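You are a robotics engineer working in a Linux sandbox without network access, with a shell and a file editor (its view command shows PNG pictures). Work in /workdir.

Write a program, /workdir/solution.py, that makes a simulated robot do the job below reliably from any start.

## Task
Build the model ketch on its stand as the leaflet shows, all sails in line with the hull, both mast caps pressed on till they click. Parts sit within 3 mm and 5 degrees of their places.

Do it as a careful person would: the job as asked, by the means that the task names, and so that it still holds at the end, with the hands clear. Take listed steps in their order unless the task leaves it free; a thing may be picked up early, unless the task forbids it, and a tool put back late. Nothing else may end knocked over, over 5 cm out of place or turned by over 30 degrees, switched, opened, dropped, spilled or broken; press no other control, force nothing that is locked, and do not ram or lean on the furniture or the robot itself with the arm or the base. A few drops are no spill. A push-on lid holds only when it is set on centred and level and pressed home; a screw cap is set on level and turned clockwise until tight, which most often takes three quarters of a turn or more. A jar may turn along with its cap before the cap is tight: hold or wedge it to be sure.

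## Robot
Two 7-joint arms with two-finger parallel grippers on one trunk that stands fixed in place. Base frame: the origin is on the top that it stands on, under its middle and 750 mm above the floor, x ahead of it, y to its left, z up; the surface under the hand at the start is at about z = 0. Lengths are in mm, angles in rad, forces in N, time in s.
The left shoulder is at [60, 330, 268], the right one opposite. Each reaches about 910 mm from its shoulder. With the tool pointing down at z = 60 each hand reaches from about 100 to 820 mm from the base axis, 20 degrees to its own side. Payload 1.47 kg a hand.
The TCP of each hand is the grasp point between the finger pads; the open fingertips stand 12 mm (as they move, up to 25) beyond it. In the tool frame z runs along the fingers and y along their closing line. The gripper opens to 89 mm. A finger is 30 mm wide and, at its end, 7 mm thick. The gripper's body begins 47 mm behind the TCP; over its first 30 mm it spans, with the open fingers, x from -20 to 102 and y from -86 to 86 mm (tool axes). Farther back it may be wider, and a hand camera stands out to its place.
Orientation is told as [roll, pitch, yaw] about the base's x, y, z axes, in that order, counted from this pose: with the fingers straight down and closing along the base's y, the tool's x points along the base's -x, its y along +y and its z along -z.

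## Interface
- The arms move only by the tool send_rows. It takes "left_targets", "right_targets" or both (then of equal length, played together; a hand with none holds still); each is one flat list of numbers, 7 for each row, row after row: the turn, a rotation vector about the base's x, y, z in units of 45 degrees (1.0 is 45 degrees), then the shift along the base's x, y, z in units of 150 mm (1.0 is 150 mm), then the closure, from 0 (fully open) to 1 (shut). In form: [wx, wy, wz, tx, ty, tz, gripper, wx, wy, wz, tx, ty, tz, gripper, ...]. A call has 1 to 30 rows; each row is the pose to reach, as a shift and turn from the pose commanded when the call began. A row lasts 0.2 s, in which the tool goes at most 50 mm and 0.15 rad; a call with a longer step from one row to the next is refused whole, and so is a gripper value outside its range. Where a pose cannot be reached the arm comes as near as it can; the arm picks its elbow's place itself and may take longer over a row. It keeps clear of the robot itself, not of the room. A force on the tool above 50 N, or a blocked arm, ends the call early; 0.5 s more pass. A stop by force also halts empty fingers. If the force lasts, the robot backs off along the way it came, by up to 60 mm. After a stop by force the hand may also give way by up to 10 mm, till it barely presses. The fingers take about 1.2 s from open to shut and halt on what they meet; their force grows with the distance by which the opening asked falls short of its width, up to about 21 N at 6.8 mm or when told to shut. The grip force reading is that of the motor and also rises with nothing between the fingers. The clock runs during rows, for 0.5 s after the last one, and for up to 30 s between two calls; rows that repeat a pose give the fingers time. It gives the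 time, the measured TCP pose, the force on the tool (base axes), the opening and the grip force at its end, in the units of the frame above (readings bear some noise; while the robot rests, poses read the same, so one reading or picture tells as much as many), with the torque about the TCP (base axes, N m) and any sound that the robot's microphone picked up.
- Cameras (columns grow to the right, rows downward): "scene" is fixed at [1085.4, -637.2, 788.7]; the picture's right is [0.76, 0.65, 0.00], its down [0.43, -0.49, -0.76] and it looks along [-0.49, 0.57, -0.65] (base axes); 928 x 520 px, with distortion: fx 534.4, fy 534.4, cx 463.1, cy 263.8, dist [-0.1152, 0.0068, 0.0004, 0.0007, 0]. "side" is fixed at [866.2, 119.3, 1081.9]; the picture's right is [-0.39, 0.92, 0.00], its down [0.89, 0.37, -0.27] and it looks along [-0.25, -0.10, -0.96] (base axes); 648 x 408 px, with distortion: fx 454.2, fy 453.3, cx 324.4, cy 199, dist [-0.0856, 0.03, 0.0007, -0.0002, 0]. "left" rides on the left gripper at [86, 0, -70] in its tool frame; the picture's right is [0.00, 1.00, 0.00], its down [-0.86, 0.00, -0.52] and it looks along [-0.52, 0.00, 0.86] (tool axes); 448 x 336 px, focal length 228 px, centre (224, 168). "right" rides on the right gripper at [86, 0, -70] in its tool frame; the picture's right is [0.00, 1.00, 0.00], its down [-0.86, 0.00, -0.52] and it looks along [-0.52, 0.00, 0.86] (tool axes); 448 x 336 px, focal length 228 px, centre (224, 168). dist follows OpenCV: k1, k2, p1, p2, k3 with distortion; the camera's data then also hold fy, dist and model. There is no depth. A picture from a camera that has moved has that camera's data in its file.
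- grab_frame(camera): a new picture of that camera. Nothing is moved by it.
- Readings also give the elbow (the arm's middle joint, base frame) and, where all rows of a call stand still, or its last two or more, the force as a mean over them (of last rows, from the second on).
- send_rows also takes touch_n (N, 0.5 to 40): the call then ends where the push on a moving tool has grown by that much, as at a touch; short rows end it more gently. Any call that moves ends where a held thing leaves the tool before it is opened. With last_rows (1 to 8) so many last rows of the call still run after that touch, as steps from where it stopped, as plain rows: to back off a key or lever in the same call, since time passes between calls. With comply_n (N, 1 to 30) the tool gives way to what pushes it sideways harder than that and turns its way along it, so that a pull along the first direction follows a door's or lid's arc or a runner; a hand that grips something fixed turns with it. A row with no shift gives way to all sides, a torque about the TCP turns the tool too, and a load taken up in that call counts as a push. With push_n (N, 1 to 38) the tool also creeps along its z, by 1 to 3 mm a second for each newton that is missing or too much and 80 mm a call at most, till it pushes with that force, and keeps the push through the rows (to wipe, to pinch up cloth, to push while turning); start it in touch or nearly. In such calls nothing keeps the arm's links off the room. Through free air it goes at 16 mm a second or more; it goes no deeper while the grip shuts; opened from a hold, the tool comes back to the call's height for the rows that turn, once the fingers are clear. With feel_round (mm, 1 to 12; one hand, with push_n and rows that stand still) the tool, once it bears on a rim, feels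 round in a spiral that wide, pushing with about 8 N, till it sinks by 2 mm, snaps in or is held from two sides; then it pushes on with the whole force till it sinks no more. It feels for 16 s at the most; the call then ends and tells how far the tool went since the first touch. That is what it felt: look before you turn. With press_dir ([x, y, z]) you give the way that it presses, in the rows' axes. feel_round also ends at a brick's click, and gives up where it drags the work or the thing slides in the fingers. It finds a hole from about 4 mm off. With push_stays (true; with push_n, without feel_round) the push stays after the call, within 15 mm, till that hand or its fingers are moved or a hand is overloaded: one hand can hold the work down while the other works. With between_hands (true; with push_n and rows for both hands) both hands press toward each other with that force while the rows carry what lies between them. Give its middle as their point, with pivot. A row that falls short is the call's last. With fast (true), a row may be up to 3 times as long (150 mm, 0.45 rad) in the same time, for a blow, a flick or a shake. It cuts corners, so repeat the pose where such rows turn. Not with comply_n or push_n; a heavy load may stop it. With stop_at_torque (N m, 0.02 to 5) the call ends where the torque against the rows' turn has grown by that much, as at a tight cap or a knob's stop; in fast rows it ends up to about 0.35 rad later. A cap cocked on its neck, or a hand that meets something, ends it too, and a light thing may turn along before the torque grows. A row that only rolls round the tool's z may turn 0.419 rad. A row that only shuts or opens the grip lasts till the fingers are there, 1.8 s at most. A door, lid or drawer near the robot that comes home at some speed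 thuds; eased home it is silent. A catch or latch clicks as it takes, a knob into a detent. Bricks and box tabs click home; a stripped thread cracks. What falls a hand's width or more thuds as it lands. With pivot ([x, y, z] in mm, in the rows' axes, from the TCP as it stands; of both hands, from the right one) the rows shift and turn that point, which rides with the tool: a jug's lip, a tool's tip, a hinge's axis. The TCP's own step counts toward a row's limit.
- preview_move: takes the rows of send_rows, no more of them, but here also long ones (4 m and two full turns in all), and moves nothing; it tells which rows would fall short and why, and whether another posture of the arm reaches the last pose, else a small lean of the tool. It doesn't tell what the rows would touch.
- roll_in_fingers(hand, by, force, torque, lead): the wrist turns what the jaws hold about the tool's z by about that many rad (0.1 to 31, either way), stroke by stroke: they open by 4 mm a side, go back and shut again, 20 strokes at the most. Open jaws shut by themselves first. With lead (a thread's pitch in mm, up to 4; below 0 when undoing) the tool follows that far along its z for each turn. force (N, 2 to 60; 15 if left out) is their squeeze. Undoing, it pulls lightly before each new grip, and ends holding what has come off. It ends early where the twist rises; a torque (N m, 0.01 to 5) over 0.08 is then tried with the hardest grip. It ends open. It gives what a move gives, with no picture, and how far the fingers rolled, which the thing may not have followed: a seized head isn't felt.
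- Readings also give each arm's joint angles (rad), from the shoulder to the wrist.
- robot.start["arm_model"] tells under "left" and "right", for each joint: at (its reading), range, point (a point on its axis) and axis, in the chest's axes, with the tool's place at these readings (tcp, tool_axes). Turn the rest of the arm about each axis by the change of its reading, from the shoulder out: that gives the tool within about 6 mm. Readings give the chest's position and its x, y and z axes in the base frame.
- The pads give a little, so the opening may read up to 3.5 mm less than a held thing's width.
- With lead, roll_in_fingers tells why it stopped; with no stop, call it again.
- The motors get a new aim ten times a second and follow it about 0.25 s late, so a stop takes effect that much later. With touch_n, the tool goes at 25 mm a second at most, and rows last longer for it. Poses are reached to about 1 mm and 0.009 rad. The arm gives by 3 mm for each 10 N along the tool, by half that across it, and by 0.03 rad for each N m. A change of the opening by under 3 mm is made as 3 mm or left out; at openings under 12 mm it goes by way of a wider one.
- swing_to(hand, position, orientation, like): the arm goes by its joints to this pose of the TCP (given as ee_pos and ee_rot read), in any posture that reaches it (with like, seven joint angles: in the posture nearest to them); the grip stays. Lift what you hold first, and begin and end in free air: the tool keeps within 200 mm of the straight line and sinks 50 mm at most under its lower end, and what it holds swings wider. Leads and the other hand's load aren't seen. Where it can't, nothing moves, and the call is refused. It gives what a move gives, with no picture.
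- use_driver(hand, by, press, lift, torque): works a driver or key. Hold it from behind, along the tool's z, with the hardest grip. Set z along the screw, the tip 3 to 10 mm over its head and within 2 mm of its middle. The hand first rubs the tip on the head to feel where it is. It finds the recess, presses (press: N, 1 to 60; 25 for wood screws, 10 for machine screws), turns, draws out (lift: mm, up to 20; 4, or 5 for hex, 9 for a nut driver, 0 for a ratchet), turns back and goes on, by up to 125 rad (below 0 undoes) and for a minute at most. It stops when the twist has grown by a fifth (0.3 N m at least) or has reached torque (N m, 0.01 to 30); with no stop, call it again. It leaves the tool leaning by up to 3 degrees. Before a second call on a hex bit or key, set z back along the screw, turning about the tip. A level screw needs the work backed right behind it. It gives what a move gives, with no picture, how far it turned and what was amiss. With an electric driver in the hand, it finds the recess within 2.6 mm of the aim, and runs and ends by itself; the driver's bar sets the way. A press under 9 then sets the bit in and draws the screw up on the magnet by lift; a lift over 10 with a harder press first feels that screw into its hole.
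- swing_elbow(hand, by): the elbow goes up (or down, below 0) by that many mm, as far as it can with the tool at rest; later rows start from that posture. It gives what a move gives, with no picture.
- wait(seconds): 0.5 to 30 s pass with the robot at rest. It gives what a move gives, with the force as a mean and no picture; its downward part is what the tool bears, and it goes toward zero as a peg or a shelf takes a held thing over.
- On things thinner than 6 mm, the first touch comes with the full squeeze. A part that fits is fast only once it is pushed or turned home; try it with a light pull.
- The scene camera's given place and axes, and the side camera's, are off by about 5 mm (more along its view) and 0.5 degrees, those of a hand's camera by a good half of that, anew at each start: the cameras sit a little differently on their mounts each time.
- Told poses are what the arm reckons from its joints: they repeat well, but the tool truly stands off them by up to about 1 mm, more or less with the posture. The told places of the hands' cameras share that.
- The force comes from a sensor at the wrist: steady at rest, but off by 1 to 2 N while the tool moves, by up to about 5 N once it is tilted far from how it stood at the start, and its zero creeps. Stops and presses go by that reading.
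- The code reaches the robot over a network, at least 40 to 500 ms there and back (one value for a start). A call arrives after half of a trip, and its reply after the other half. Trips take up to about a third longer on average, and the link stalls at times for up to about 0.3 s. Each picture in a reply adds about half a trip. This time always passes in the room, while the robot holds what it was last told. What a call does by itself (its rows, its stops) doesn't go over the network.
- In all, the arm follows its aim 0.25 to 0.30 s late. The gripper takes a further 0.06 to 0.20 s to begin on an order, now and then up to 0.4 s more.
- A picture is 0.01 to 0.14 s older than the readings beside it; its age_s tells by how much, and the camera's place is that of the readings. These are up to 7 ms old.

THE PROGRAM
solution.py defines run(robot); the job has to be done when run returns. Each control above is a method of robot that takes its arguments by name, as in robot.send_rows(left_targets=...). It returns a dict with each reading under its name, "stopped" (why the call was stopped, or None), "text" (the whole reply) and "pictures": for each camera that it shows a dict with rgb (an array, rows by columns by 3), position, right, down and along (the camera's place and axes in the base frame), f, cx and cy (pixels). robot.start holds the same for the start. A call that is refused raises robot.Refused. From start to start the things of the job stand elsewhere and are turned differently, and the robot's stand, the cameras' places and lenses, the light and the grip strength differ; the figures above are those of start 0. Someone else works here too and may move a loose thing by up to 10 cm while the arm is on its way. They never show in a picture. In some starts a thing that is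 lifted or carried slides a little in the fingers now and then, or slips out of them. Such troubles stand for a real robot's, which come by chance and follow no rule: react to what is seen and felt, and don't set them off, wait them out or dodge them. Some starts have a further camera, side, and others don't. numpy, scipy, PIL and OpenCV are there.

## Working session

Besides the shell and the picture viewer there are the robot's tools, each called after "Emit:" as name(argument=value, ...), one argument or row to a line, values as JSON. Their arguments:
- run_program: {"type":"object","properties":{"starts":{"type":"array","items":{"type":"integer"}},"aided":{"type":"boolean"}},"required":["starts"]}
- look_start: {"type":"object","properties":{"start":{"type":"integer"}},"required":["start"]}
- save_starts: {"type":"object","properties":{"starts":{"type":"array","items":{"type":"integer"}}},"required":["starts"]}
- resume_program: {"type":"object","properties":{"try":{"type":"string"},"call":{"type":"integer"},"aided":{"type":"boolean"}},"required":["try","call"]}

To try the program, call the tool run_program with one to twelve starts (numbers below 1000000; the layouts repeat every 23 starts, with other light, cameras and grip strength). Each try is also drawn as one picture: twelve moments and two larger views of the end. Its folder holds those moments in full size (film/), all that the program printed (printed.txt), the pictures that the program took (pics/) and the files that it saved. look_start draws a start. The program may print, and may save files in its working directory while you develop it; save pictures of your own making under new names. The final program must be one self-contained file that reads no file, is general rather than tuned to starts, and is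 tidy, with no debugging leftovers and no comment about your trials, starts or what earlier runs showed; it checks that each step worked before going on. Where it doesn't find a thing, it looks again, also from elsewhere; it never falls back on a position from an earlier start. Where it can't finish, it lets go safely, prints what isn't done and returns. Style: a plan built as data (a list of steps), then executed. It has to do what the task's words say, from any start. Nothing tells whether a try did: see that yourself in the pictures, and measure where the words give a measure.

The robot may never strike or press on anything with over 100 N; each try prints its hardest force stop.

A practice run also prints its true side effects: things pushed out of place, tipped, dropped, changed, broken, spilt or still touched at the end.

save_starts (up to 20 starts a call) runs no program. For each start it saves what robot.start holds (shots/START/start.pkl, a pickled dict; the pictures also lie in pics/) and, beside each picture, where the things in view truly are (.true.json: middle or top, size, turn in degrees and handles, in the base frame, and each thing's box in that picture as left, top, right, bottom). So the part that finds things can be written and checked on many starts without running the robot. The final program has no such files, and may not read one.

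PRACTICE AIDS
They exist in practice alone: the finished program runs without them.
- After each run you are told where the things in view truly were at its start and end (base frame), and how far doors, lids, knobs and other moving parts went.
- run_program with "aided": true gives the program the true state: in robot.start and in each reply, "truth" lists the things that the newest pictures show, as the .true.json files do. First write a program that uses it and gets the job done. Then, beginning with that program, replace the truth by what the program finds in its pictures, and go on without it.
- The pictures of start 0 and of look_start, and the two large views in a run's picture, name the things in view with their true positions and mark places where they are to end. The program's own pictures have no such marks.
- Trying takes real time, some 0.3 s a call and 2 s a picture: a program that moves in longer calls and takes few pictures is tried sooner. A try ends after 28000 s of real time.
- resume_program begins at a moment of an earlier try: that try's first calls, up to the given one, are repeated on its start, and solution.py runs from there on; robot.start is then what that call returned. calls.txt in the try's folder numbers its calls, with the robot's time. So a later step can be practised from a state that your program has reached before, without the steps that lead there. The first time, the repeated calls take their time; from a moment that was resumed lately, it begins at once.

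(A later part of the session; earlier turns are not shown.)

```bash
cd /workdir; cat dev/p9_do.py
```

```text
# ---------------------------------------------------------------- the job

PROBES = np.array([(r * np.cos(a), r * np.sin(a)) for r, n in ((1.5, 4), (2.8, 8)) for a in np.arange(n) * 2 * np.pi / n])


class Job(Workplace):

    # ---- choosing how to move a part

    def foreseen(self, part):
        """What will stand round a part when its turn has come."""
        earlier = [p for p in itertools.takewhile(lambda p: p is not part, self.parts.values()) if not p.built]
        return self.bodies(part, *earlier) + [Body(self.goal(p), p.shape) for p in earlier]

    def stations(self, part, bodies, pose, travel, spares):
        return [Station(arm, self.room(arm, bodies), part, pose, travel, spares) for arm in self.arms]

    @staticmethod
    def way_out(part):
        """The shift that takes a part clear of its support."""
        if part.support == "seat":
            return drawing(part.kind, part.pose, part.kind.entry + 3)
        return EZ * (20 + part.kind.draw * (part.support == "holder"))

    def arrivals(self, part):
        goal = self.goal(part)
        stations = self.stations(part, self.foreseen(part), goal, drawing(part.kind, goal, part.kind.entry + 3), LEAVING)
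        for station in stations:
            station.costs[(skews_of(part.kind) > 0) | makeshifts_of(part.kind)] = np.inf
        return stations

    def ends(self, part):
        return self.stations(part, self.foreseen(part), part.pose, self.way_out(part), TAKING), self.arrivals(part)

    def direct(self, part):
        return plan_transfer(*self.ends(part), HARD)

    def relay(self, part):
        return plan_relay(*self.ends(part))

    def stopover(self, part, limit):
        """A free place on the board from which a part is easier to fit: the whole cost, the transfer to it and its pose."""
        now, later = self.bodies(part), self.foreseen(part)
        takes, arrivals = self.stations(part, now, part.pose, self.way_out(part), TAKING), self.arrivals(part)
        bounds = [plan_transfer(ends, ends, limit) for ends in (takes, arrivals)]
        if None in bounds:
            return None
        found, enough = [], sum(bound.cost for bound in bounds) + 10
        for rest in sorted(rests_of(part.kind, part.tumbled), key=lambda rest: rest[2]):
            for pose in free_places(part, rest, self.board.pose, now + later, [arm.shoulder for arm in self.arms]):
                for release in [pose, toppling(part, pose)] if part.tumbled and not part.kind.large else [pose]:
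                    there = plan_transfer(takes, self.stations(part, now, release, 20 * EZ, LEAVING), limit)
                    if there:
                        onward = plan_transfer(self.stations(part, later, pose, 20 * EZ, TAKING), arrivals, limit)
                        if onward or limit == HARD:
                            found.append((there.cost + (onward.cost if onward else 2 * HARD), there, release))
                            enough += 0.5 if onward else 10 * part.tumbled
                        break
                if found and min(found, key=first)[0] < enough:
                    break
            if found:
                note(f"  stopovers {[round(float(f[0])) for f in found]} enough {enough:.0f}")
                return min(found, key=first)
        return None

    def make_handy(self, part, due):
        """Moves a part to a better place if it would be hard to take to its seat from where it lies. Only one that is due is pushed."""
        for _ in range(4):
            direct = part.support and not part.tumbled and self.direct(part)
            if not direct or direct.cost > EASY:
                self.locate(part)
                direct = self.direct(part)
            note(f"  handy? {part.name} {direct and round(float(direct.cost))}")
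            stopover = None if direct and direct.cost <= EASY else self.stopover(part, direct.cost - 4 if direct else HARD)
            if not stopover or stopover[0] > 2 * HARD:
                part.handy = bool(direct or self.relay(part))
                if part.handy or not stopover and not (due and self.shove(part)):
                    return
            if stopover:
                _, transfer, pose = stopover
                self.take(part, transfer)
                self.lay(transfer.arm, pose @ transfer.last, 20 * EZ, "ground")

    # ---- handling

    def grasp(self, part, transfer, blockers):
        """Lines a hand that hovers before a part up by eye, and shuts it on the part. Gives the part's pose in the hand."""
        arm, pinch, believed = transfer.arm, transfer.pinch, part.pose
        spread = (1, 1, 0.2, 0.4, 0.4, 0.7) if part.support else (1.5, 1.5, 1.5, 1, 1, 1)
        hover, reach = self.look(arm), 25 if part.kind.large and part.support == "ground" else 3
        track(part, [hover], blockers, spread, (reach, reach, 0))
        score = likeness(part, [hover], blockers)
        note(f"    hover {score:.2f}", part)
        if score < part.kind.sure * (0.6 if part.kind.large else 0.35) or gap(believed, part.pose)[0] > 6:
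            raise Setback(f"the {part.name} is not where it was")
        tool = part.pose @ transfer.grasp
        arm.follow([tool @ shift(z=-finger_tip(pinch.width) - 20)])
        if arm.follow([tool], touch_n=5) and gap(arm.pose, tool)[0] > 2:
            raise Setback(f"the fingers met something beside the {part.name}")
        if self.room(arm).bounds(apply(tool, hand_corners(pinch.width))) < 1.5:
            arm.follow([shift(z=-3) @ tool], step=0.7, touch_n=1.5)
        fit([(hover, part), (self.look(arm), part)], {part: spread}, blockers, (3, 2, 2))
        arm.grip(0)
        note(f"    gripped {arm.opening} force {arm.force}")
        if abs(arm.opening - pinch.width) > 2.5 + 0.05 * pinch.width or arm.opening < 1:
            arm.grip(transfer.opening)
            raise Setback(f"the grip missed the {part.name}")
        held = inv(arm.pose) @ part.pose
        point, across = apply(held, pinch.point), held[:3, :3] @ pinch.across
        return shift(y=-point[1]) @ about(point, align(across, EY * np.sign(across[1]))) @ held

    def hold(self, arm, part, pose, source):
        """Notes that a hand holds a part at a pose, and how that looks."""
        part.pose, part.carrier, part.support, part.handy, part.built = pose, arm.side, None, False, False
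        arm.held, arm.source, part.misses, part.clicks = part, source, [], self.clicks()
        arm.hold = pose, self.look(arm)

    def seize(self, part, transfer):
        """Shuts a hand on a part where it is. Gives the shift that would take the part clear."""
        arm, part.pose = transfer.arm, part.pose @ transfer.first
        tool = part.pose @ transfer.grasp
        note(f"  take {part.name} {arm.side} cost {transfer.cost:.1f} tilt {angle(tool[:3, 2], -EZ):.0f} grasp {transfer.grasp[:3, 3].round(1)} z {transfer.grasp[:3, 2].round(2)} x {transfer.grasp[:3, 0].round(2)} open {transfer.opening}")
        part.misses.append(tool)
        self.move(arm, tool @ shift(z=-BACK_OFF), transfer.opening)
        held, way_out = self.grasp(part, transfer, self.bodies(part)), self.way_out(part)
        propped = part.support == "ground" and gap(levelled(part.kind, part.pose), part.pose)[1] > 8
        self.hold(arm, part, held, not propped and (part.pose, way_out, part.support))
        return way_out

    def take(self, part, transfer):
        way_out = self.seize(part, transfer)
        transfer.arm.follow([shift(*way_out) @ transfer.arm.aim], step=12)
        self.check_hold(transfer.arm)

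    def hand_over(self, transfer, meeting):
        """Holds a part out at a pose, and takes it over with the other hand."""
        taker, giver = transfer.arm, self.other(transfer.arm)
        part, holder = giver.held, giver.held.kind.holder
        note(f"  hand over {part.name} to {taker.side} at {meeting[:3, 3].round()} cost {transfer.cost:.1f} grasp {transfer.grasp[:3, 3].round(1)} z {transfer.grasp[:3, 2].round(2)}")
        self.move(giver, meeting @ inv(part.pose))
        self.check_hold(giver)
        offered = replace(part, pose=giver.pose @ part.pose, carrier=None)
        self.travel(taker, offered.pose @ transfer.grasp @ shift(z=-BACK_OFF), transfer.opening)
        held = self.grasp(offered, transfer, self.bodies() + hand_bodies(giver.pose, giver.opening))
        giver.held = None
        self.hold(taker, part, held, holder is not None and (self.board.pose @ holder, EZ * (20 + part.kind.draw), "holder"))
        giver.grip(max(14, giver.opening + 9))
        giver.back_off()
        self.check_hold(taker)

    def check_hold(self, arm, insist=True):
        """Looks whether the part has slid in the fingers, and fits it there. insist: a large one has to be made out."""
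        view, blockers, part = self.look(arm), self.bodies(), arm.held
        part.pose, earlier = arm.hold
        before, rolls = part.pose, part.kind.swivels

        def scores():
            return np.array([agreement([(v, part)], blockers)[0] for v in (view, earlier)])

        if rolls:
            seek(part, [view], blockers, swivelled(before, range(-8, 9)), (0, 0, 0), HELD, 2)
        else:
            fit([(view, part)], {part: HELD}, blockers, (3, 2, 2))
        near, unmoved = part.pose, scores()
        large = part.kind.large  # of a small part, one view does not tell how far off it is
        poses = [about(14 * EZ if large else middle_of(part), turn(EY, a)) @ pose for a in (-16, -8, -4, 0, 4, 8, 16)
                 for pose in (swivelled(near, range(-4, 5, 2)) if rolls else [near])]
        seek(part, [view], blockers, poses, (8 * large, 0, 20 if large else 8), (0.3 + 2 * large, 0.3, 2, 0.8, 3, 0.8), 2 + 2 * rolls)
        gain = scores() - unmoved
        slid = gain[0] > 0.1 and gain[0] - gain[1] > 0.22 and unmoved[0] + gain[0] > 0.3
        if slid:
            arm.hold = part.pose, view
        else:
            part.pose = near
        score, near = scores()[0], part.pose
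        if large and score < 0.7 * part.kind.in_hand:
            angles = range(-24, 25, 4)
            if rolls:  # between flat pads a sleeve cannot cock
                poses, reach, spread = swivelled(before, angles), (10, 0, 20), (3, 0.3, 3, 1, 4, 2)
            else:
                poses, reach, spread = [turn(EX, a) @ before for a in angles], (10, 5, 12), (3, 2, 3, 4, 4, 3)
            wide = seek(part, [view], blockers, [turn(EY, b) @ pose for pose in poses for b in range(-32, 33, 4)], reach, spread, 8, 2)
            note(f"    wide {score:.2f} {wide:.2f}")
            arm.hold = (part.pose, view) if wide > max(score + 0.1, 0.3) else (near, earlier)
            part.pose = arm.hold[0]
            if insist and wide < 0.9 * part.kind.in_hand:
                raise Setback(f"the {part.name} cannot be made out in the hand")
        note(f"    held {unmoved.round(2)} gain {gain.round(2)} {'SLID' * int(slid)} opening {arm.opening} moved {(middle_of(part) - apply(before, part.shape.middle)).round(1)} {np.degrees(rotvec(part.pose @ inv(before))).round(1)} force {arm.force}")
        return view

    def beside(self, arm, pose):
        """A free pose to one side of a given one, or else above it, from which the camera sees past what the hand holds."""
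        room = self.room(arm)
        wide = 20 + arm.held.shape.size[1] * 0.7
        for rise, aside in itertools.product((10, 0, 30, 60), (wide, -wide)):
            other = shift(z=rise) @ pose @ shift(y=aside)
            if (min(room.hand_clearance(other, arm.opening), room.clearance(other @ arm.held.pose, arm.held.shape)) > 8
                    and Posture(arm.shoulder, other).possible() and room.arm_clearance(arm.shoulder, other[None]) > 5):
                return other
        return shift(z=30) @ pose

    @staticmethod
    def feed(arm, tool, way, entry):
        """Feeds what the hand holds to a pose along a way. It gives way to the sides, and feels round where it is stopped.

        entry: how far before that pose the part meets its seat. Tells whether it went in.
        """
        arm.settle()
        free, aside, left = arm.force, np.zeros(3), (tool - arm.aim)[:3, 3] @ way
        probes, stops = iter(PROBES @ align(EZ, way)[:3, :2].T), []
        against = touched = 0
        for _ in range(80):
            step = 2.0 if left > entry - 5 or left < 5 or touched or against > 0.8 else min(16, left - 3)
            touched = arm.follow([shift(*aside - way * (left - step)) @ tool], **({"touch_n": 3} if step > 3 else {}))
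            against = (free - arm.force) @ way
            across = arm.force - free + against * way
            sideways = np.linalg.norm(across)
            left = (tool - arm.pose)[:3, 3] @ way
            note((sideways > 0.5 or against > 0.5 or left < 0) and f"      left {left:.1f} against {against:.1f} across {across.round(1)} aside {aside.round(1)} {arm.reply['stopped'] and 'stop'}")
            if left < -2.5:
                return True
            if against <= arm.held.kind.firm:
                aside += unit(across) * np.clip(0.5 * sideways - 0.15, 0, 0.7)
                continue
            stops.append(left)
            inside = left < max(entry, *stops) - 2.5
            if left < 1.5 or not entry or inside and (sideways < 0.8 or len(stops) > 5):
                return True
            if len(stops) > 12 or np.linalg.norm(aside) > 5:
                return inside
            steered = sideways > 0.3 + 0.12 * against
            aside = aside + (0.4 if inside else 0.9) * unit(across) if steered else next(probes)
            left += 1 if steered else 2 + 0.3 * against
            lifted = shift(*-way * (left - (tool - arm.aim)[:3, 3] @ way)) @ arm.aim
            arm.follow([lifted, lifted, shift(*aside - way * left) @ tool])
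        return False

    def ease_down(self, arm, tool, way):
        """Works a sail that binds on its mast on down to a pose of the tool: it is let loose, and fed on if it has not slid."""
        sail, width, before = arm.held, arm.opening, np.inf
        while 3 < (left := (tool - arm.pose)[:3, 3] @ way) < before - 2:
            arm.held, before = None, left
            arm.grip(width + 7)
            arm.grip(0)
            stuck = arm.opening > max(1, width - 2)
            note(f"    eased, {left:.1f} left, opening {arm.opening} of {width}")
            if not stuck:
                arm.grip(max(width, 5))
            arm.held = sail
            if stuck:
                self.feed(arm, shift(*way * left) @ arm.pose, way, sail.kind.entry)

    @staticmethod
    def release(arm, way, support):
        arm.follow([shift(*-way * 0.3) @ arm.aim])
        arm.let_loose().support = support
        arm.grip(max(14, arm.opening + 9))
        arm.back_off()

    def lay(self, arm, pose, travel, support):
        """Sets the held part down at a pose, from which the given shift would take it out again."""
        way, entry, part = -unit(travel), round(max(0, np.linalg.norm(travel) - 20)), arm.held
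        above = shift(*travel + 25 * EZ * (part.kind.large and not entry))
< truncated lines 266-293 >
...rth=(0, 0, 0)):
            return self.goal(part) @ shift(*np.subtract(berth, np.multiply(kind.way, back))) @ like @ inv(part.pose)

        def hover(rise):
            return shift(z=rise) @ tool(kind.entry + 3, kind.berth)

        def look():
            views.append(self.check_hold(arm))
            if self.fit_seat(part, views):
                del views[:-1]

        def shortfall():
            return (tool(kind.snap) - arm.pose)[:3, 3] @ way

        for _ in range(2):
            high = next((rise for rise in (24, 17) if kind.large and Posture(arm.shoulder, hover(rise)).possible()), 10)
            self.move(arm, self.beside(arm, hover(high)))
            look()
            free = arm.force
            self.move(arm, hover(high))
            look()
            arm.follow([hover(high)])
            arm.follow([hover(1)], touch_n=4)
            look()
            if np.linalg.norm(arm.force - free) > 3:
                arm.follow([hover(25)], step=8)
                raise Setback(f"the {part.name} meets something on the way")
            if self.room(arm).hand_clearance(tool(kind.snap), arm.opening + 6) < -1.5:
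                raise Setback(f"the {part.name} has slid too far in the fingers")
            way = -drawing(kind, self.goal(part), 1)
            arm.follow([hover(0)])
            self.feed(arm, tool(kind.snap), way, kind.entry - kind.snap)
            if shortfall() > caught:
                look()
            note(f"    fed short {shortfall():.1f} rel {(inv(self.goal(part)) @ arm.pose @ part.pose)[:3, 3].round(1)}")
            if shortfall() <= caught:
                if kind.swivels:
                    self.ease_down(arm, tool(0), way)
                return self.release(arm, way, "seat")
            arm.follow([shift(*way * (shortfall() + kind.snap - kind.entry - 3)) @ arm.aim], step=8)
            views.clear()
        raise Setback(f"the {part.name} does not go in")

    def lower(self, sail):
        """Brings a sail that hangs too high on its mast down to its seat. It is not drawn off, since the mast could come along."""
        way, bodies = -drawing(sail.kind, self.goal(sail), 1), self.bodies(sail)
        drop = way * ((self.goal(sail) - sail.pose)[:3, 3] @ way)
        transfer = plan_transfer(self.stations(sail, bodies, sail.pose, 0 * drop, TAKING),
                                 self.stations(sail, bodies, shift(*drop) @ sail.pose, -drop, LEAVING), HARD)
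        if not transfer:
            raise Setback(f"no grasp serves for the {sail.name}")
        self.seize(sail, transfer)
        arm, tool = transfer.arm, shift(*drop) @ transfer.arm.pose
        self.feed(arm, tool, way, sail.kind.entry)
        self.ease_down(arm, tool, way)
        self.release(arm, way, "seat")
        return arm

    def bring(self, part, views):
        """Takes a part to its seat, with one hand or from hand to hand. Gives the arm that let it go there."""
        transfer = self.direct(part)
        transfers, meetings = ([transfer], []) if transfer else self.relay(part) or ([], [])
        if not transfers:
            part.handy = False
            raise Setback(f"no grasp serves for the {part.name}")
        self.take(part, transfers[0])
        for transfer, meeting in zip(transfers[1:], meetings):
            self.hand_over(transfer, meeting)
        self.put(transfers[-1].arm, transfers[-1].last, views)
        return transfers[-1].arm

    def seated(self, part, proud=0.0):
        """Whether a part is in its place, or short of it by no more than `proud`.

        A sail's trim is left out, and it is given more play in height, which is told from that of its thin mast.
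        """
        kind, goal = part.kind, self.goal(part)
        off = apply(inv(goal), part.pose[:3, 3])
        off += np.multiply(kind.way, np.clip(-off @ kind.way, 0, proud + 2 * kind.swivels))
        if part.parent.pivot:
            off[:2] /= 1 + part.seat[2, 3] / 80  # a mast has some play, and shows too little to tell how it leans
        degrees = angle(part.pose[:3, 2], goal[:3, 2]) if kind.swivels else mismatch(kind, part.pose, goal)
        note(f"    error {part.name} {off.round(1)} {degrees:.1f} {np.degrees(rotvec(inv(goal) @ part.pose)).round(1)}")
        return np.linalg.norm(off) < 2.4 and degrees < kind.play

    def clear(self):
        """Gets the hands clear after a setback. What they hold goes back to where it came from."""
        for arm in self.arms:
            if self.away(arm) and not arm.held:
                arm.back_off()
        if self.stand.pose is not None:
            with suppress(Setback):
                self.find_stand()
        for arm in self.arms:
            if arm.held:
                self.put_back(arm)

    # ---- the plan's actions

    def fit(self, part):
        """Takes a part from where it is to its seat, and makes sure that it sits there."""
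        for other in self.parts.values():
            if not other.built and not other.handy and other.pose is not None and other.support != "seat":
                self.make_handy(other, other is part)
        views = []
        if part.kind.snap:
            views = self.inspect(Body(self.goal(part), part.shape, "masthead"))
            self.fit_seat(part, views)
        self.locate(part)
        if part.support != "seat" or not self.seated(part, part.kind.snap):
            arm = self.lower(part) if part.support == "seat" and part.kind.swivels else self.bring(part, views)
            if self.examine(part, [self.look(arm)]) < part.kind.least or not self.seated(part, part.kind.snap):
                raise Setback(f"the {part.name} does not sit right")
        part.built, part.pivot = True, part.kind.pivot

    def check(self, part):
        """Makes sure that a part still sits in its place, and fits it again if not."""
        if not part.built or self.examine(part) < part.kind.least or not self.seated(part):
            part.built = False
            self.fit(part)

    def reach_in(self, poses, costs, opening, bodies, stroke=None, pushed=None):
        """Brings a hand to hover before the cheapest of the poses that it can come to along its fingers.

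        stroke: a shift for which it needs room from there on, if it is to push one of the bodies.
        """
        found = []
        for arm in self.arms:
            room, later = self.room(arm, bodies), self.room(arm, [body for body in bodies if body is not pushed])
            totals = costs + np.maximum(*(Posture(arm.shoulder, poses @ shift(z=-back)).strain for back in (0, 30)))
            for k in np.argsort(totals)[:np.isfinite(totals).sum()]:
                path = stack(lambda back: poses[k] @ shift(z=-back), (0, 10, 30))
                onward = stack(lambda s: shift(*stroke * s) @ poses[k], np.linspace(1, 0.2, 5)) if pushed else [poses[k] @ shift(z=3)]
                both = np.r_[path, onward]
                if (all(room.hand_clearance(pose, opening) > 3 for pose in path) and all(later.hand_clearance(pose, opening) > 3 for pose in onward)
                        and room.arm_clearance(arm.shoulder, both) > 5 and Posture(arm.shoulder, both).possible().all()):
                    found.append((totals[k] + self.away(self.other(arm)), arm, poses[k]))
                    break
        if not found:
            raise NoWay("no room for the hand")
        _, arm, pose = min(found, key=first)
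        note(f"    reach in {arm.side} {_:.1f} tilt {angle(pose[:3, 2], -EZ):.0f}")
        self.move(arm, pose @ shift(z=-30), opening)
        return arm, pose

    def drag(self, part, move):
        """Shuts the fingers on a small part just as it lies, and slides it by a shift."""
        poses, costs = straddles(part)
        opening = 2 * part.shape.radius + 8
        arm, pose = self.reach_in(shift(z=2.5) @ poses, costs, opening, self.bodies(), move, part)
        arm.follow([pose, shift(z=-2.5) @ pose], touch_n=3)
        arm.grip(0)
        note(f"  drag {part.name} by {move.round()} opening {arm.opening}", part)
        start = arm.pose
        arm.follow([shift(*move + EZ) @ arm.aim], touch_n=6)
        part.pose, part.support = shift(*(arm.pose - start)[:2, 3]) @ part.pose, None
        arm.grip(opening)
        arm.back_off()

    def push(self, part, move):
        """Pushes a part by a shift with the shut fingertips."""
        poses, costs = pushes(part, unit(move))
        stroke = move + 10 * unit(move)
        arm, pose = self.reach_in(shift(z=2.5) @ poses, costs, 0, self.bodies(), stroke, part)
        note(f"  shove {part.name} by {move.round()}", part)
        arm.follow([pose], touch_n=3)
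        if self.room(arm).bounds(apply(pose, hand_corners(0))) < 5:
            arm.follow([shift(z=-6) @ pose], step=0.7, touch_n=1.5)
            arm.follow([shift(z=0.8) @ arm.pose])
        else:
            arm.follow([shift(z=-2.5) @ pose])
        start = arm.aim
        arm.follow([shift(*stroke) @ start], touch_n=6)
        part.pose, part.support = shift(*(arm.pose - start)[:3, 3] - 5 * unit(move)) @ part.pose, None
        arm.follow([shift(*EZ - 4 * unit(move)) @ arm.aim])
        arm.back_off()

    def shove(self, part):
        """Slides a part that cannot be taken where it lies toward more room. Tells whether it could."""
        others = self.bodies(part)

        def serves(move):
            pose = shift(*move) @ part.pose
            pose = lowered(part.shape, pose, ground(self.board.pose, apply(pose, part.shape.centroid)))
            takes = self.stations(part, others, pose, 20 * EZ, TAKING)
            return plan_transfer(takes, takes, HARD)

        moves = slides(part, self.board.pose, others, [arm.shoulder for arm in self.arms])
        for move in itertools.chain(filter(serves, moves), moves):
            for slide in [self.push] if part.kind.large else [self.drag, self.push]:
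                with suppress(NoWay):
                    slide(part, move)
                    return True
        return False

    def press(self, cap):
        """Presses a cap home with the shut fingertips. The push is aimed between the stand's posts, so that the boat does not tip."""
        if not cap.built:
            self.fit(cap)
        if self.clicks() > cap.clicks:
            return
        dome = apply(cap.pose, DOME)
        foot = apply(self.stand.pose, (np.clip(apply(inv(self.stand.pose), dome)[0], -48, 48), 0, 30))
        way = unit(foot - dome)
        turns = np.array([turn(EZ, yaw) @ turn(EY, pitch) @ TOOL_DOWN for yaw in range(0, 360, 15) for pitch in range(-30, 31, 5)])
        poses = shift(*dome) @ turns @ shift(z=-DOME_RADIUS - finger_tip(0))
        arm, pose = self.reach_in(poses, (np.degrees(np.arccos((turns[:, :3, 2] @ way).clip(-1, 1))) / 10) ** 2, 0,
                                  self.bodies(cap, cap.parent))
        arm.follow([pose @ shift(z=-5)])
        arm.settle()
        free = arm.force
        arm.follow([pose @ shift(z=3)], step=1, touch_n=1.5)
        for _ in range(40):
            push = free - arm.force
            note(f"      press {(arm.pose - pose)[:3, 3].round(1)} push {push.round(1)} {arm.reply.get('heard')}")
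            if self.clicks() > cap.clicks or push @ way > 30 or gap(arm.pose, pose)[0] > 14:
                break
            arm.follow([shift(*way - np.clip(0.1 * (push - way * (push @ way)), -0.7, 0.7)) @ arm.aim])
        for _ in range(8):
            if np.linalg.norm(arm.force - free) > 1:
                arm.follow([shift(*-way * 2 + (pose - arm.pose)[:3, 3] * 0.25) @ arm.aim])
                note(f"      ease {(arm.pose - pose)[:3, 3].round(1)} push {(free - arm.force).round(1)}")
        arm.back_off()
        if self.clicks() == cap.clicks:
            cap.built = self.examine(cap) > cap.kind.least and self.seated(cap, cap.kind.snap)
            raise Setback(f"the {cap.name} did not click home")

    def trim(self, sail):
        """Turns a sail into line with the hull, by shutting the fingers loosely round it from above."""
        others, beyond = [part for part in self.parts.values() if part.kind.swivels and part.parent is sail.parent], 0
        for trims in range(5):
            self.examine(sail)
            note(self.seated(sail) and "")
            error = heading(inv(self.goal(sail)) @ sail.pose)
            if abs(np.radians(error)) * sail.shape.size[0] < 2.6 + 0.5 * trims:
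                return
            beyond = np.clip(beyond - error * (trims > 0), -3, 3)  # the sail stops short of the fingers' middle
            line = self.goal(sail) @ turn(EZ, beyond)
            swing = max(abs(np.sin(np.radians(heading(inv(line) @ other.pose)))) for other in others)
            opening = min(FULL_OPENING, 18 + 2 * swing * (20 - sail.kind.sheet[0]))
            leans = list(itertools.product((0, 180), range(-45, 46, 15)))
            poses = np.array([line @ shift(*sail.kind.sheet) @ turn(EZ, flip) @ turn(EY, lean) @ TOOL_DOWN @ shift(z=10 - finger_tip(6))
                              for flip, lean in leans])
            arm, pose = self.reach_in(poses, (np.array(leans)[:, 1] / 20) ** 2, opening, self.bodies())
            if not arm.follow([pose], touch_n=3):
                arm.grip(6)
                note(f"    trimmed {arm.opening} {arm.force}")
                for other in others:
                    other.pose = self.goal(other)
                arm.grip(20)
            arm.back_off()
        raise Setback(f"the {sail.name} does not stay in line")

    def carry_out(self, action, *parts):
        """Does one step, with more tries after setbacks. Gives the last setback if it could not be done."""
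        trouble = None
        for _ in range(TRIES):
            try:
                if trouble:
                    self.clear()
                return getattr(self, action)(*parts)
            except (Setback, ValueError, self.robot.Refused) as setback:
                trouble = setback
                print(f"Setback: {setback}")
                note(f"SETBACK {setback}" + ("" if isinstance(setback, Setback) else traceback.format_exc()))
        return trouble

    def withdraw(self):
        """Sets down what is still held and takes the hands away."""
        with suppress(Setback):
            self.clear()
        for arm in self.arms:
            with suppress(Setback):
                if arm.held:
                    arm.follow([shift(z=-arm.pose[2, 3]) @ arm.aim], step=5, touch_n=3)
                    self.release(arm, -EZ, None)
                self.travel(arm, self.home(arm))


def run(robot):
    job = Job(robot)
    left, trouble = list(PLAN), job.carry_out("get_ready")
    while left and not trouble:
        note(f"== {left[0].action} {left[0].part}")
        trouble = job.carry_out(left[0].action, job.parts[left[0].part])
        if not trouble:
            left.pop(0)
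    job.withdraw()
    if trouble:
        print(f"Stopped: {trouble}. Not done: " + ", ".join(f"{step.action} {step.part}" for step in left))
    else:
        print("The ketch is built.")
```

```bash
cd /workdir; cat dev/p6_plan.py
```

```text
# ---------------------------------------------------------------- planning

def ground(tray, points):
    """The height of the board or the table under points."""
    on_board = (np.abs(apply(inv(tray), points) - BOARD.middle)[..., :2] < BOARD.size[:2] / 2).all(-1)
    return tray[2, 3] - BOARD_HEIGHT * ~on_board


@cache
def hand_corners(opening):
    return np.concatenate([PALM.corners] + [apply(pose, FINGER_BULK.corners) for pose in finger_poses(opening)])


class Room:
    """What stands in the way: the skins of bodies, the board, the table and the wall beside it."""

    def __init__(self, tray, bodies):
        self.tray = tray
        rim = apply(tray, np.concatenate([np.linspace(a, b, 280) for a, b in zip(BOARD.corners[4:], BOARD.corners[[5, 6, 7, 4]])]))
        points = np.concatenate([rim] + [apply(body.pose, body.shape.skin[0]) for body in bodies])
        self.points = points[np.argsort(points[:, 2])]
        tall = self.points[self.points[:, 2] > 60]
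        self.tall = tall[np.sort(np.unique((tall // 10) @ (1, 1e3, 1e6), return_index=True)[1])]

    def near(self, corners):
        low, high = corners.min(0) - FAR, corners.max(0) + FAR
        points = self.points[np.searchsorted(self.points[:, 2], low[2]):]
        points = points[(points[:, 0] > low[0]) & (points[:, 0] < high[0])]
        return points[(points[:, 1] > low[1]) & (points[:, 1] < high[1]) & (points[:, 2] < high[2])]

    def bounds(self, corners):
        return min((corners[:, 2] - ground(self.tray, corners)).min(), WALL - (corners[:, 1] - self.tray[1, 3]).max())

    def clearance(self, pose, shape):
        corners = apply(pose, shape.corners)
        return min(self.bounds(corners), shape.distance(apply(inv(pose), self.near(corners))))

    def hand_clearance(self, tool, opening):
        corners = apply(tool, hand_corners(opening))
        return min(self.bounds(corners), hand_distance(apply(inv(tool), self.near(corners)), opening))

    def arm_clearance(self, shoulder, tools):
        posture = Posture(shoulder, tools)
        crook = posture.elbow + 15 * EZ  # the links meet on the outside of the joint
        upper = posture.elbow - shoulder
        bulge = shoulder + 42 * np.sign(shoulder[1]) * unit(np.cross(upper, EZ))  # the shoulder's housing, on the inner side
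        links = ((np.broadcast_to(shoulder, crook.shape), crook, 52), (bulge + 0.2 * upper, bulge + 0.4 * upper, 48), (crook, posture.wrist, 52),
                 (posture.wrist - 38 * posture.axle, posture.wrist + 38 * posture.axle, 42), (posture.wrist, posture.hub, 42))
        return min(self.line_clearance(a, b, radius) for starts, ends, radius in links for a, b in zip(starts, ends))

    def line_clearance(self, a, b, radius):
        """How near tall things come to a rod between two points."""
        points = self.tall[np.searchsorted(self.tall[:, 2], min(a[2], b[2]) - radius - FAR):] - a
        along = (points @ (b - a) / ((b - a) @ (b - a))).clip(0, 1)
        return np.linalg.norm(points - along[:, None] * (b - a), axis=1).min(initial=FAR + radius) - radius


def hand_distance(points, opening):
    """How near points, given in the tool's frame, come to the hand. The palm is given a wider berth."""
    folded = points[np.abs(points[:, 0]) < 18 + FAR]
    folded[:, 1] = np.abs(folded[:, 1])
    least = FINGER_BULK.distance(folded - (0, opening / 2, finger_tip(opening)))
    return least if least < 0 else min(least, PALM.distance(points) - 2)


def leg(shoulder, start, end, wind):
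    """Poses on a straight line, with the last joint turning evenly so that it never passes its stop."""
    winds = Posture(shoulder, np.array([start, end])).wind
    winds[0] += 360 * np.round((wind - winds[0]) / 360)
    lean = align(start[:3, 2], end[:3, 2])
    count = int(max(gap(start, end)[0] / 18, abs(winds[1] - winds[0]) / 3.5, gap(start, end)[1] / 3.5)) + 1
    shares = np.arange(1, count + 1) / count
    poses = np.array([turn(rotvec(lean) * s) @ start for s in shares])
    poses[:, :3, 3] = start[:3, 3] + (end[:3, 3] - start[:3, 3]) * shares[:, None]
    rolls = winds[0] + (winds[1] - winds[0]) * shares - Posture(shoulder, poses).wind
    return [pose @ turn(EZ, roll) for pose, roll in zip(poses, rolls)], winds[1]


class NoWay(Setback):
    """No free way leads to a pose."""


def route(arm, goal, room):
    """A free way for the hand and what it holds, as a list of legs."""
    def clearance(pose):
        load = room.clearance(pose @ arm.held.pose, arm.held.shape) if arm.held else FAR
        return min(load, room.hand_clearance(pose, arm.opening))

    def raised(pose, height):
        pose = shift(z=max(0, height - pose[2, 3])) @ pose
        inward = unit((arm.shoulder - pose[:3, 3]) * (1, 1, 0))
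        for _ in range(15):
            if Posture(arm.shoulder, pose).span < 632:
                break
            pose = shift(*10 * inward) @ pose
        return pose

    def detours():
        """Stops on the way, with the room to keep: straight up and over at first, then also backing out and round."""
        yield [], 15
        for margin, height in itertools.product((15, 9), range(int(min(arm.pose[2, 3], goal[2, 3])) + 40, 520, 40)):
            yield [raised(arm.pose, height), raised(goal, height)], margin
        dice = np.random.default_rng(0)
        for _ in range(200):
            height, aside = dice.uniform(200, 480), dice.normal(0, 60, (2, 3)) * (1, 1, 0)
            outs = [pose @ shift(z=-dice.choice((0, 40, 80))) for pose in (arm.pose, goal)]
            yield [outs[0], *[raised(shift(*move) @ pose, height) for move, pose in zip(aside, outs)], outs[1]], 9

    ends = [(arm.pose, clearance(arm.pose)), (goal, max(1, clearance(goal)))]
    links = min(5, room.arm_clearance(arm.shoulder, np.array([arm.pose, goal]))) - 1
    for vias, margin in detours():
        legs, last, wind = [], arm.pose, arm.wind
        for stop in [*vias, goal]:
            if max(gap(last, stop)) > 0.01 or stop is goal:
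                poses, wind = leg(arm.shoulder, last, stop, wind)
                legs.append(poses)
                last = stop
        poses = np.concatenate(legs)
        if not Posture(arm.shoulder, poses[2:]).possible(8).all() or room.arm_clearance(arm.shoulder, poses[::2]) < links:
            continue
        if all(clearance(pose) >= min(margin, *(c - 1 + 0.2 * max(0, gap(pose, end)[0] - 50) for end, c in ends)) for pose in poses):
            return legs
    raise NoWay("no free way")


def stack(function, values):
    return np.array([function(value) for value in values])


@cache
def likes_of(kind):
    """The turns that leave a part the same."""
    return stack(lambda k: turn(EZ, 360 * k / kind.symmetry), range(kind.symmetry))


def mismatch(kind, a, b):
    """The degrees by which two poses of a part differ, apart from turns that leave it the same."""
    return angle(a[:3, 2], b[:3, 2]) if kind.symmetry == ROUND else min(gap(a, b @ like)[1] for like in likes_of(kind))


BITES = list(itertools.product((16, 12, 9, 7, 5.5, 4, 3, 2.3), (0, -5, 5, -10, 10, -12.5, 12.5)))  # how deep, and how far off the pads' middle


@cache
def grasps_of(kind):
    """Every way to hold a part: the tool's pose in the part's frame, the pinch and a cost."""
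    found = []
    for pinch in kind.pinches:
        frame = shift(*pinch.point) @ align(EY, pinch.across) @ TOOL_DOWN
        for flip, lean, skew in itertools.product((0, 180), np.arange(-180, 180, 7.5), pinch.skews):
            turned = frame @ turn(EZ, flip) @ turn(EY, lean) @ turn(EX, skew)
            for bite, offset in BITES:
                depth = bite + pinch.width / 2 * abs(np.sin(np.radians(skew)))
                cost = pinch.cost + abs(skew) / 3 + (offset / 8) ** 2 + (max(0, 13 - bite) / 5) ** 2 + 3 * (abs(offset) > 10) + 3 * (bite < 3)
                found.append((turned @ shift(offset, 0, depth - finger_tip(pinch.width)), pinch, cost))
    poses, pinches, costs = zip(*found)
    return np.array(poses), pinches, np.array(costs)


@cache
def skews_of(kind):
    """For each grasp of a part, the sine of the angle by which the jaws sit askew."""
    grasps, pinches, _ = grasps_of(kind)
    return np.linalg.norm(np.cross(grasps[:, :3, 1], [pinch.across for pinch in pinches]), axis=1).round(3)


@cache
def makeshifts_of(kind):
    return np.array([isinstance(pinch, Makeshift) for pinch in grasps_of(kind)[1]])


@cache
def fits_hand(kind, g):
    """Whether only the pads touch a part in one of its grasps, nothing on the way there, and it does not blind the camera."""
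    grasps, pinches, _ = grasps_of(kind)
    points = apply(inv(grasps[g]), kind.shape.skin[0])
    if np.linalg.norm(points - LENS, axis=1).min() < 38:
        return False
    return all(hand_distance(points + back * EZ, pinches[g].width + 6 + 20 * skews_of(kind)[g]) >= 1 for back in (0, 30))


def close_to(grasps, g, distance):
    """The grasps that differ from one only in their bite, and by less than a distance."""
    alike = g - g % len(BITES) + np.arange(len(BITES))
    return alike[np.linalg.norm((grasps[alike] - grasps[g])[:, :3, 3], axis=1) < distance]


def turned_alike(poses, other):
    """Which poses are turned by less than about 22 degrees from another."""
    return (poses[:, :3, :3] * other[:3, :3]).sum((1, 2)) > 2.85


def tightness(clearance):
    return (np.maximum(0, 6 - clearance) / 3.3) ** 2


class Station:
    """One end of a transfer: what it costs an arm to hold a part at a pose, with each grasp and each like turn.

    travel: the shift that takes the part out of that place. spares: how much wider than the part the jaws may open, and the cost.
    """

    def __init__(self, arm, room, part, pose, travel, spares):
        kind, shunned = part.kind, part.misses if spares is TAKING else ()
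        self.arm, self.room, self.kind, self.pose, self.travel, self.spares = arm, room, kind, pose, travel, spares
        self.grasps, pinches, _ = grasps_of(kind)
        self.widths = widths = np.array([pinch.width for pinch in pinches])
        self.turns = likes_of(kind)
        if kind.symmetry == ROUND:
            self.turns = turn(EZ * np.arctan2(pose[2, 1], pose[2, 0])) @ self.turns
        self.costs = np.full((len(widths), len(self.turns)), np.inf)
        self.openings, self.advances = {}, np.zeros(self.costs.shape, np.float32)
        tips = np.stack([np.c_[np.full(len(widths), x), y * widths / 2, finger_tip(widths)] for x in (-15.5, 15.5) for y in (-1, 1)], 1)
        for k, like in enumerate(self.turns):
            tools = pose @ like @ self.grasps
            tilt = np.degrees(np.arccos(-tools[:, 2, 2].clip(-1, 1)))
            good = np.flatnonzero(tilt < (93 if part.tumbled else 70))
            corners = tips[good] @ tools[good, :3, :3].transpose(0, 2, 1) + tools[good, None, :3, 3]
            height = (corners[..., 2] - ground(room.tray, corners)).min(1)
            self.advances[good, k] = tightness(height)
            good = good[(height >= 0.5) & ((tools[good, 2, :3] @ PALM.corners.T).min(1) + tools[good, 2, 3] > 0)]
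            drawn = tools[good]
            drawn[:, :3, 3] += travel
            strain = np.maximum(Posture(arm.shoulder, tools[good]).strain, Posture(arm.shoulder, drawn).strain)
            self.costs[good, k] = strain + (tilt[good] / 35) ** 2 + self.advances[good, k] + 5 * makeshifts_of(kind)[good] * (not part.tumbled)
            for other in shunned:
                self.costs[:, k] += 4 * turned_alike(tools, other)

    def examine(self, g, k):
        """Adds to a cost what it lacks for want of room. Tells whether that was still to do."""
        if (g, k) in self.openings:
            return False
        tool, width = self.pose @ self.turns[k] @ self.grasps[g], self.widths[g]
        backs = [tool @ shift(z=-back) for back in (0, 15, 35, BACK_OFF)]
        draws = [shift(*self.travel * s) @ tool for s in np.linspace(0, 1, int(np.linalg.norm(self.travel) / 20) + 2)[1:]]
        draws.append(shift(z=10) @ draws[-1])
        extra, widest, self.openings[g, k] = np.inf, -np.inf, None
        for spare, cost in self.spares:
            opening, least = min(FULL_OPENING, max(14, width + spare)), FAR
            for pose, jaws in [(tool, width), *[(p, opening) for p in backs], *[(p, width) for p in draws]]:
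                least = min(least, self.room.hand_clearance(pose, jaws))
                if least < 0.5:
                    break
            widest, cost = max(widest, least), cost + tightness(least)
            if least >= 0.5 and cost < extra:
                extra, self.openings[g, k] = cost, opening
        if extra < np.inf:
            poses = np.array(backs + draws)
            links = self.room.arm_clearance(self.arm.shoulder, poses)
            extra += ((FAR - links) / 15) ** 2 if links > 0 and Posture(self.arm.shoulder, poses).possible(3).all() else np.inf
            camera = draws[-1] @ self.arm.mount.pose
            extra += 2 * (self.room.line_clearance(camera[:3, 3], apply(camera, 70 * EZ), 12) < 0)
        self.costs[g, k] += max(0, extra - self.advances[g, k])
        self.costs[close_to(self.grasps, g, -widest), k] = np.inf  # what stops one grasp also stops those close to it
        return True


WALL = 740.0
EASY, HARD = 17, 45  # the costs up to which a transfer is made at once, or at all
TAKING, LEAVING = ((18, 0), (9, 1)), ((9, 0),)


@dataclass(eq=False)
class Transfer:
    """How one arm takes a part from where it is to where it is to go."""
    arm: Arm
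    pinch: Pinch
    grasp: np.ndarray  # the tool in the part's frame
    first: np.ndarray  # the like pose of the part that is taken as its own, from its present one
    last: np.ndarray  # the like pose that it is brought to, from the goal
    opening: float
    cost: float


def drawing(kind, pose, distance):
    """The shift that takes a part at a pose out of its seat."""
    return -pose[:3, :3] @ kind.way * distance


def plan_transfer(takes, leaves, limit):
    """About the cheapest way to bring a part from one place to another, given as a station for each arm; None if all cost too much."""
    best = None
    for take, leave in zip(takes, leaves):
        grasps, pinches, costs = grasps_of(take.kind)
        totals = costs + take.costs.min(1) + leave.costs.min(1)
        while totals.min() < limit:
            g = totals.argmin()
            i, j = take.costs[g].argmin(), leave.costs[g].argmin()
            if costs[g] + take.costs[g, i] + leave.costs[g, j] <= totals[g]:
                if not fits_hand(take.kind, g):
                    totals[g] = np.inf
                    continue
                take.examine(g, i)
                if np.isfinite(take.costs[g, i]):
                    leave.examine(g, j)
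                total = costs[g] + take.costs[g, i] + leave.costs[g, j]
                if total < limit:
                    best = Transfer(take.arm, pinches[g], grasps[g], take.turns[i], leave.turns[j], take.openings[g, i], total)
                    limit = 0.9 * total - 0.2
            totals[g] = costs[g] + take.costs[g].min() + leave.costs[g].min()
    return best


def hand_bodies(tool, opening):
    return [Body(tool, PALM)] + [Body(tool @ pose, FINGER_BULK) for pose in finger_poses(opening)]


def hand_gap(one, other):
    """How near a hand comes to another one that holds the part, on its way to its own grasp or from it."""
    points = np.concatenate([apply(inv(one.grasp) @ body.pose, body.shape.skin[0]) for body in hand_bodies(other.grasp, other.pinch.width)])
    return min(hand_distance(points + back * EZ, opening)
               for back, opening in ((0, one.opening), (0, one.pinch.width), (20, one.opening), (45, one.opening)))


def choices(arm, kind, station=None, giver=None):
    """The grasps that serve at a station, or else in free air, and beside a giving hand: the cheapest first, no two alike."""
    grasps, pinches, costs = grasps_of(kind)
    extras = station.costs if station else np.zeros((len(costs), 1))
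    totals = np.where(skews_of(kind) > 0, np.inf, costs + extras.min(1))
    if giver:
        totals[grasps[:, :3, 2] @ giver.grasp[:3, 2] > 0.5] = np.inf
    while totals.min() < HARD:
        g = totals.argmin()
        k = extras[g].argmin()
        hand = Transfer(arm, pinches[g], grasps[g], np.eye(4), np.eye(4), max(14, pinches[g].width + 9), totals[g])
        if costs[g] + extras[g, k] > totals[g]:
            totals[g] = costs[g] + extras[g, k]
        elif not fits_hand(kind, g):
            totals[g] = np.inf
        elif giver and (lack := 6 - min(hand_gap(hand, giver), hand_gap(giver, hand))) > 0:
            totals[close_to(grasps, g, lack + 3)] = np.inf
        elif not (station and station.examine(g, k)):
            yield replace(hand, first=station.turns[k], last=station.turns[k], opening=station.openings[g, k]) if station else hand
            totals[turned_alike(grasps, grasps[g]) & (np.linalg.norm((grasps - grasps[g])[:, :3, 3], axis=1) < 14)] = np.inf


MEETINGS = np.array([shift(x, 0, z) @ turn(EZ, yaw) @ turn(EX, roll) @ turn(EY, pitch) for x, z, yaw, roll, pitch in
                     itertools.product((380, 460), (380, 450), (-20, 0, 20), (-20, 0, 20), range(0, 360, 15))])


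def meeting_of(giver, taker, shape, room):
    """The pose of a part at which one hand best takes it from the other, and the cost; None if that cannot be done."""
    left, right = sorted((giver, taker), key=lambda hand: hand.arm.side)
    poses = MEETINGS @ align((right.grasp - left.grasp)[:3, 2], EY) @ shift(*-(left.grasp + right.grasp)[:3, 3] / 2)
    costs = 0
    for hand in (left, right):
        tools = poses @ hand.grasp
        costs += np.maximum(*(Posture(hand.arm.shoulder, tools @ shift(z=-back)).strain for back in (0, BACK_OFF))) + 2 * (1 + tools[:, 2, 2])
    for k in np.argsort(costs)[:40]:
        tools = [poses[k] @ hand.grasp for hand in (left, right)]
        if costs[k] < 20 and min(room.clearance(poses[k], shape), *(room.hand_clearance(tool, FULL_OPENING) for tool in tools)) > 17:
            return poses[k], costs[k]
    return None


def plan_relay(takes, leaves):
    """A cheap way to pass a part from hand to hand, once or else twice, on its way between two places.

    Gives each hand's transfer and the poses at which the hands meet; None if there is no way.
    """
    kind, room = takes[0].kind, takes[0].room

    def onward(hands, poses, cost, passes):
        station = next(leave for leave in leaves if leave.arm is not hands[-1].arm)
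        for taker in itertools.islice(choices(station.arm, kind, None if passes > 1 else station, hands[-1]), 8 * passes):
            meeting = meeting_of(hands[-1], taker, kind.shape, room)
            if meeting:
                relay = [*hands, taker], [*poses, meeting[0]], cost + taker.cost + meeting[1]
                yield from onward(*relay, passes - 1) if passes > 1 else [relay]

    firsts = sorted((hand for take in takes for hand in itertools.islice(choices(take.arm, kind, take), 6)), key=lambda hand: hand.cost)
    for passes in (1, 2):
        found = [relay for hand in firsts[:12 // passes ** 2] for relay in itertools.islice(onward([hand], [], hand.cost, passes), 3)]
        if found:
            return min(found, key=operator.itemgetter(2))[:2]
    return None


def viewpoints(arm, target, distance, earlier):
    """Tool poses that aim the camera at a point, with their costs; directions taken earlier are shunned."""
    aims = list(itertools.product(range(0, 360, 30), (-15, 0, 15, 30, 45), (1, 1.3, 1.7, 2.2)))
    poses = stack(lambda aim: turn(EZ, aim[0]) @ turn(EY, aim[1]) @ TOOL_DOWN, aims)
    cameras, scales = poses @ arm.mount.pose, np.array(aims)[:, 2]
    poses[:, :3, 3] = target - cameras[:, :3, 2] * distance * scales[:, None] - cameras[:, :3, 3]
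    posture = Posture(arm.shoulder, poses)
    costs = posture.strain + 4 * (scales - 1) + np.abs(posture.wind - arm.wind) / 150 + 3 * (1 + cameras[:, 2, 2])
    costs += np.linalg.norm(poses[:, :3, 3] - arm.pose[:3, 3], axis=1) / 300
    costs[(poses[:, 0, 3] < 190) | (posture.hub[:, 0] < 150)] = np.inf  # the robot's own trunk is in the way there
    for eye in earlier:
        costs += 6 * (1 - np.degrees(np.arccos((cameras[:, :3, 2] @ unit(target - eye)).clip(-1, 1))) / 45).clip(0)
    return poses, costs
```

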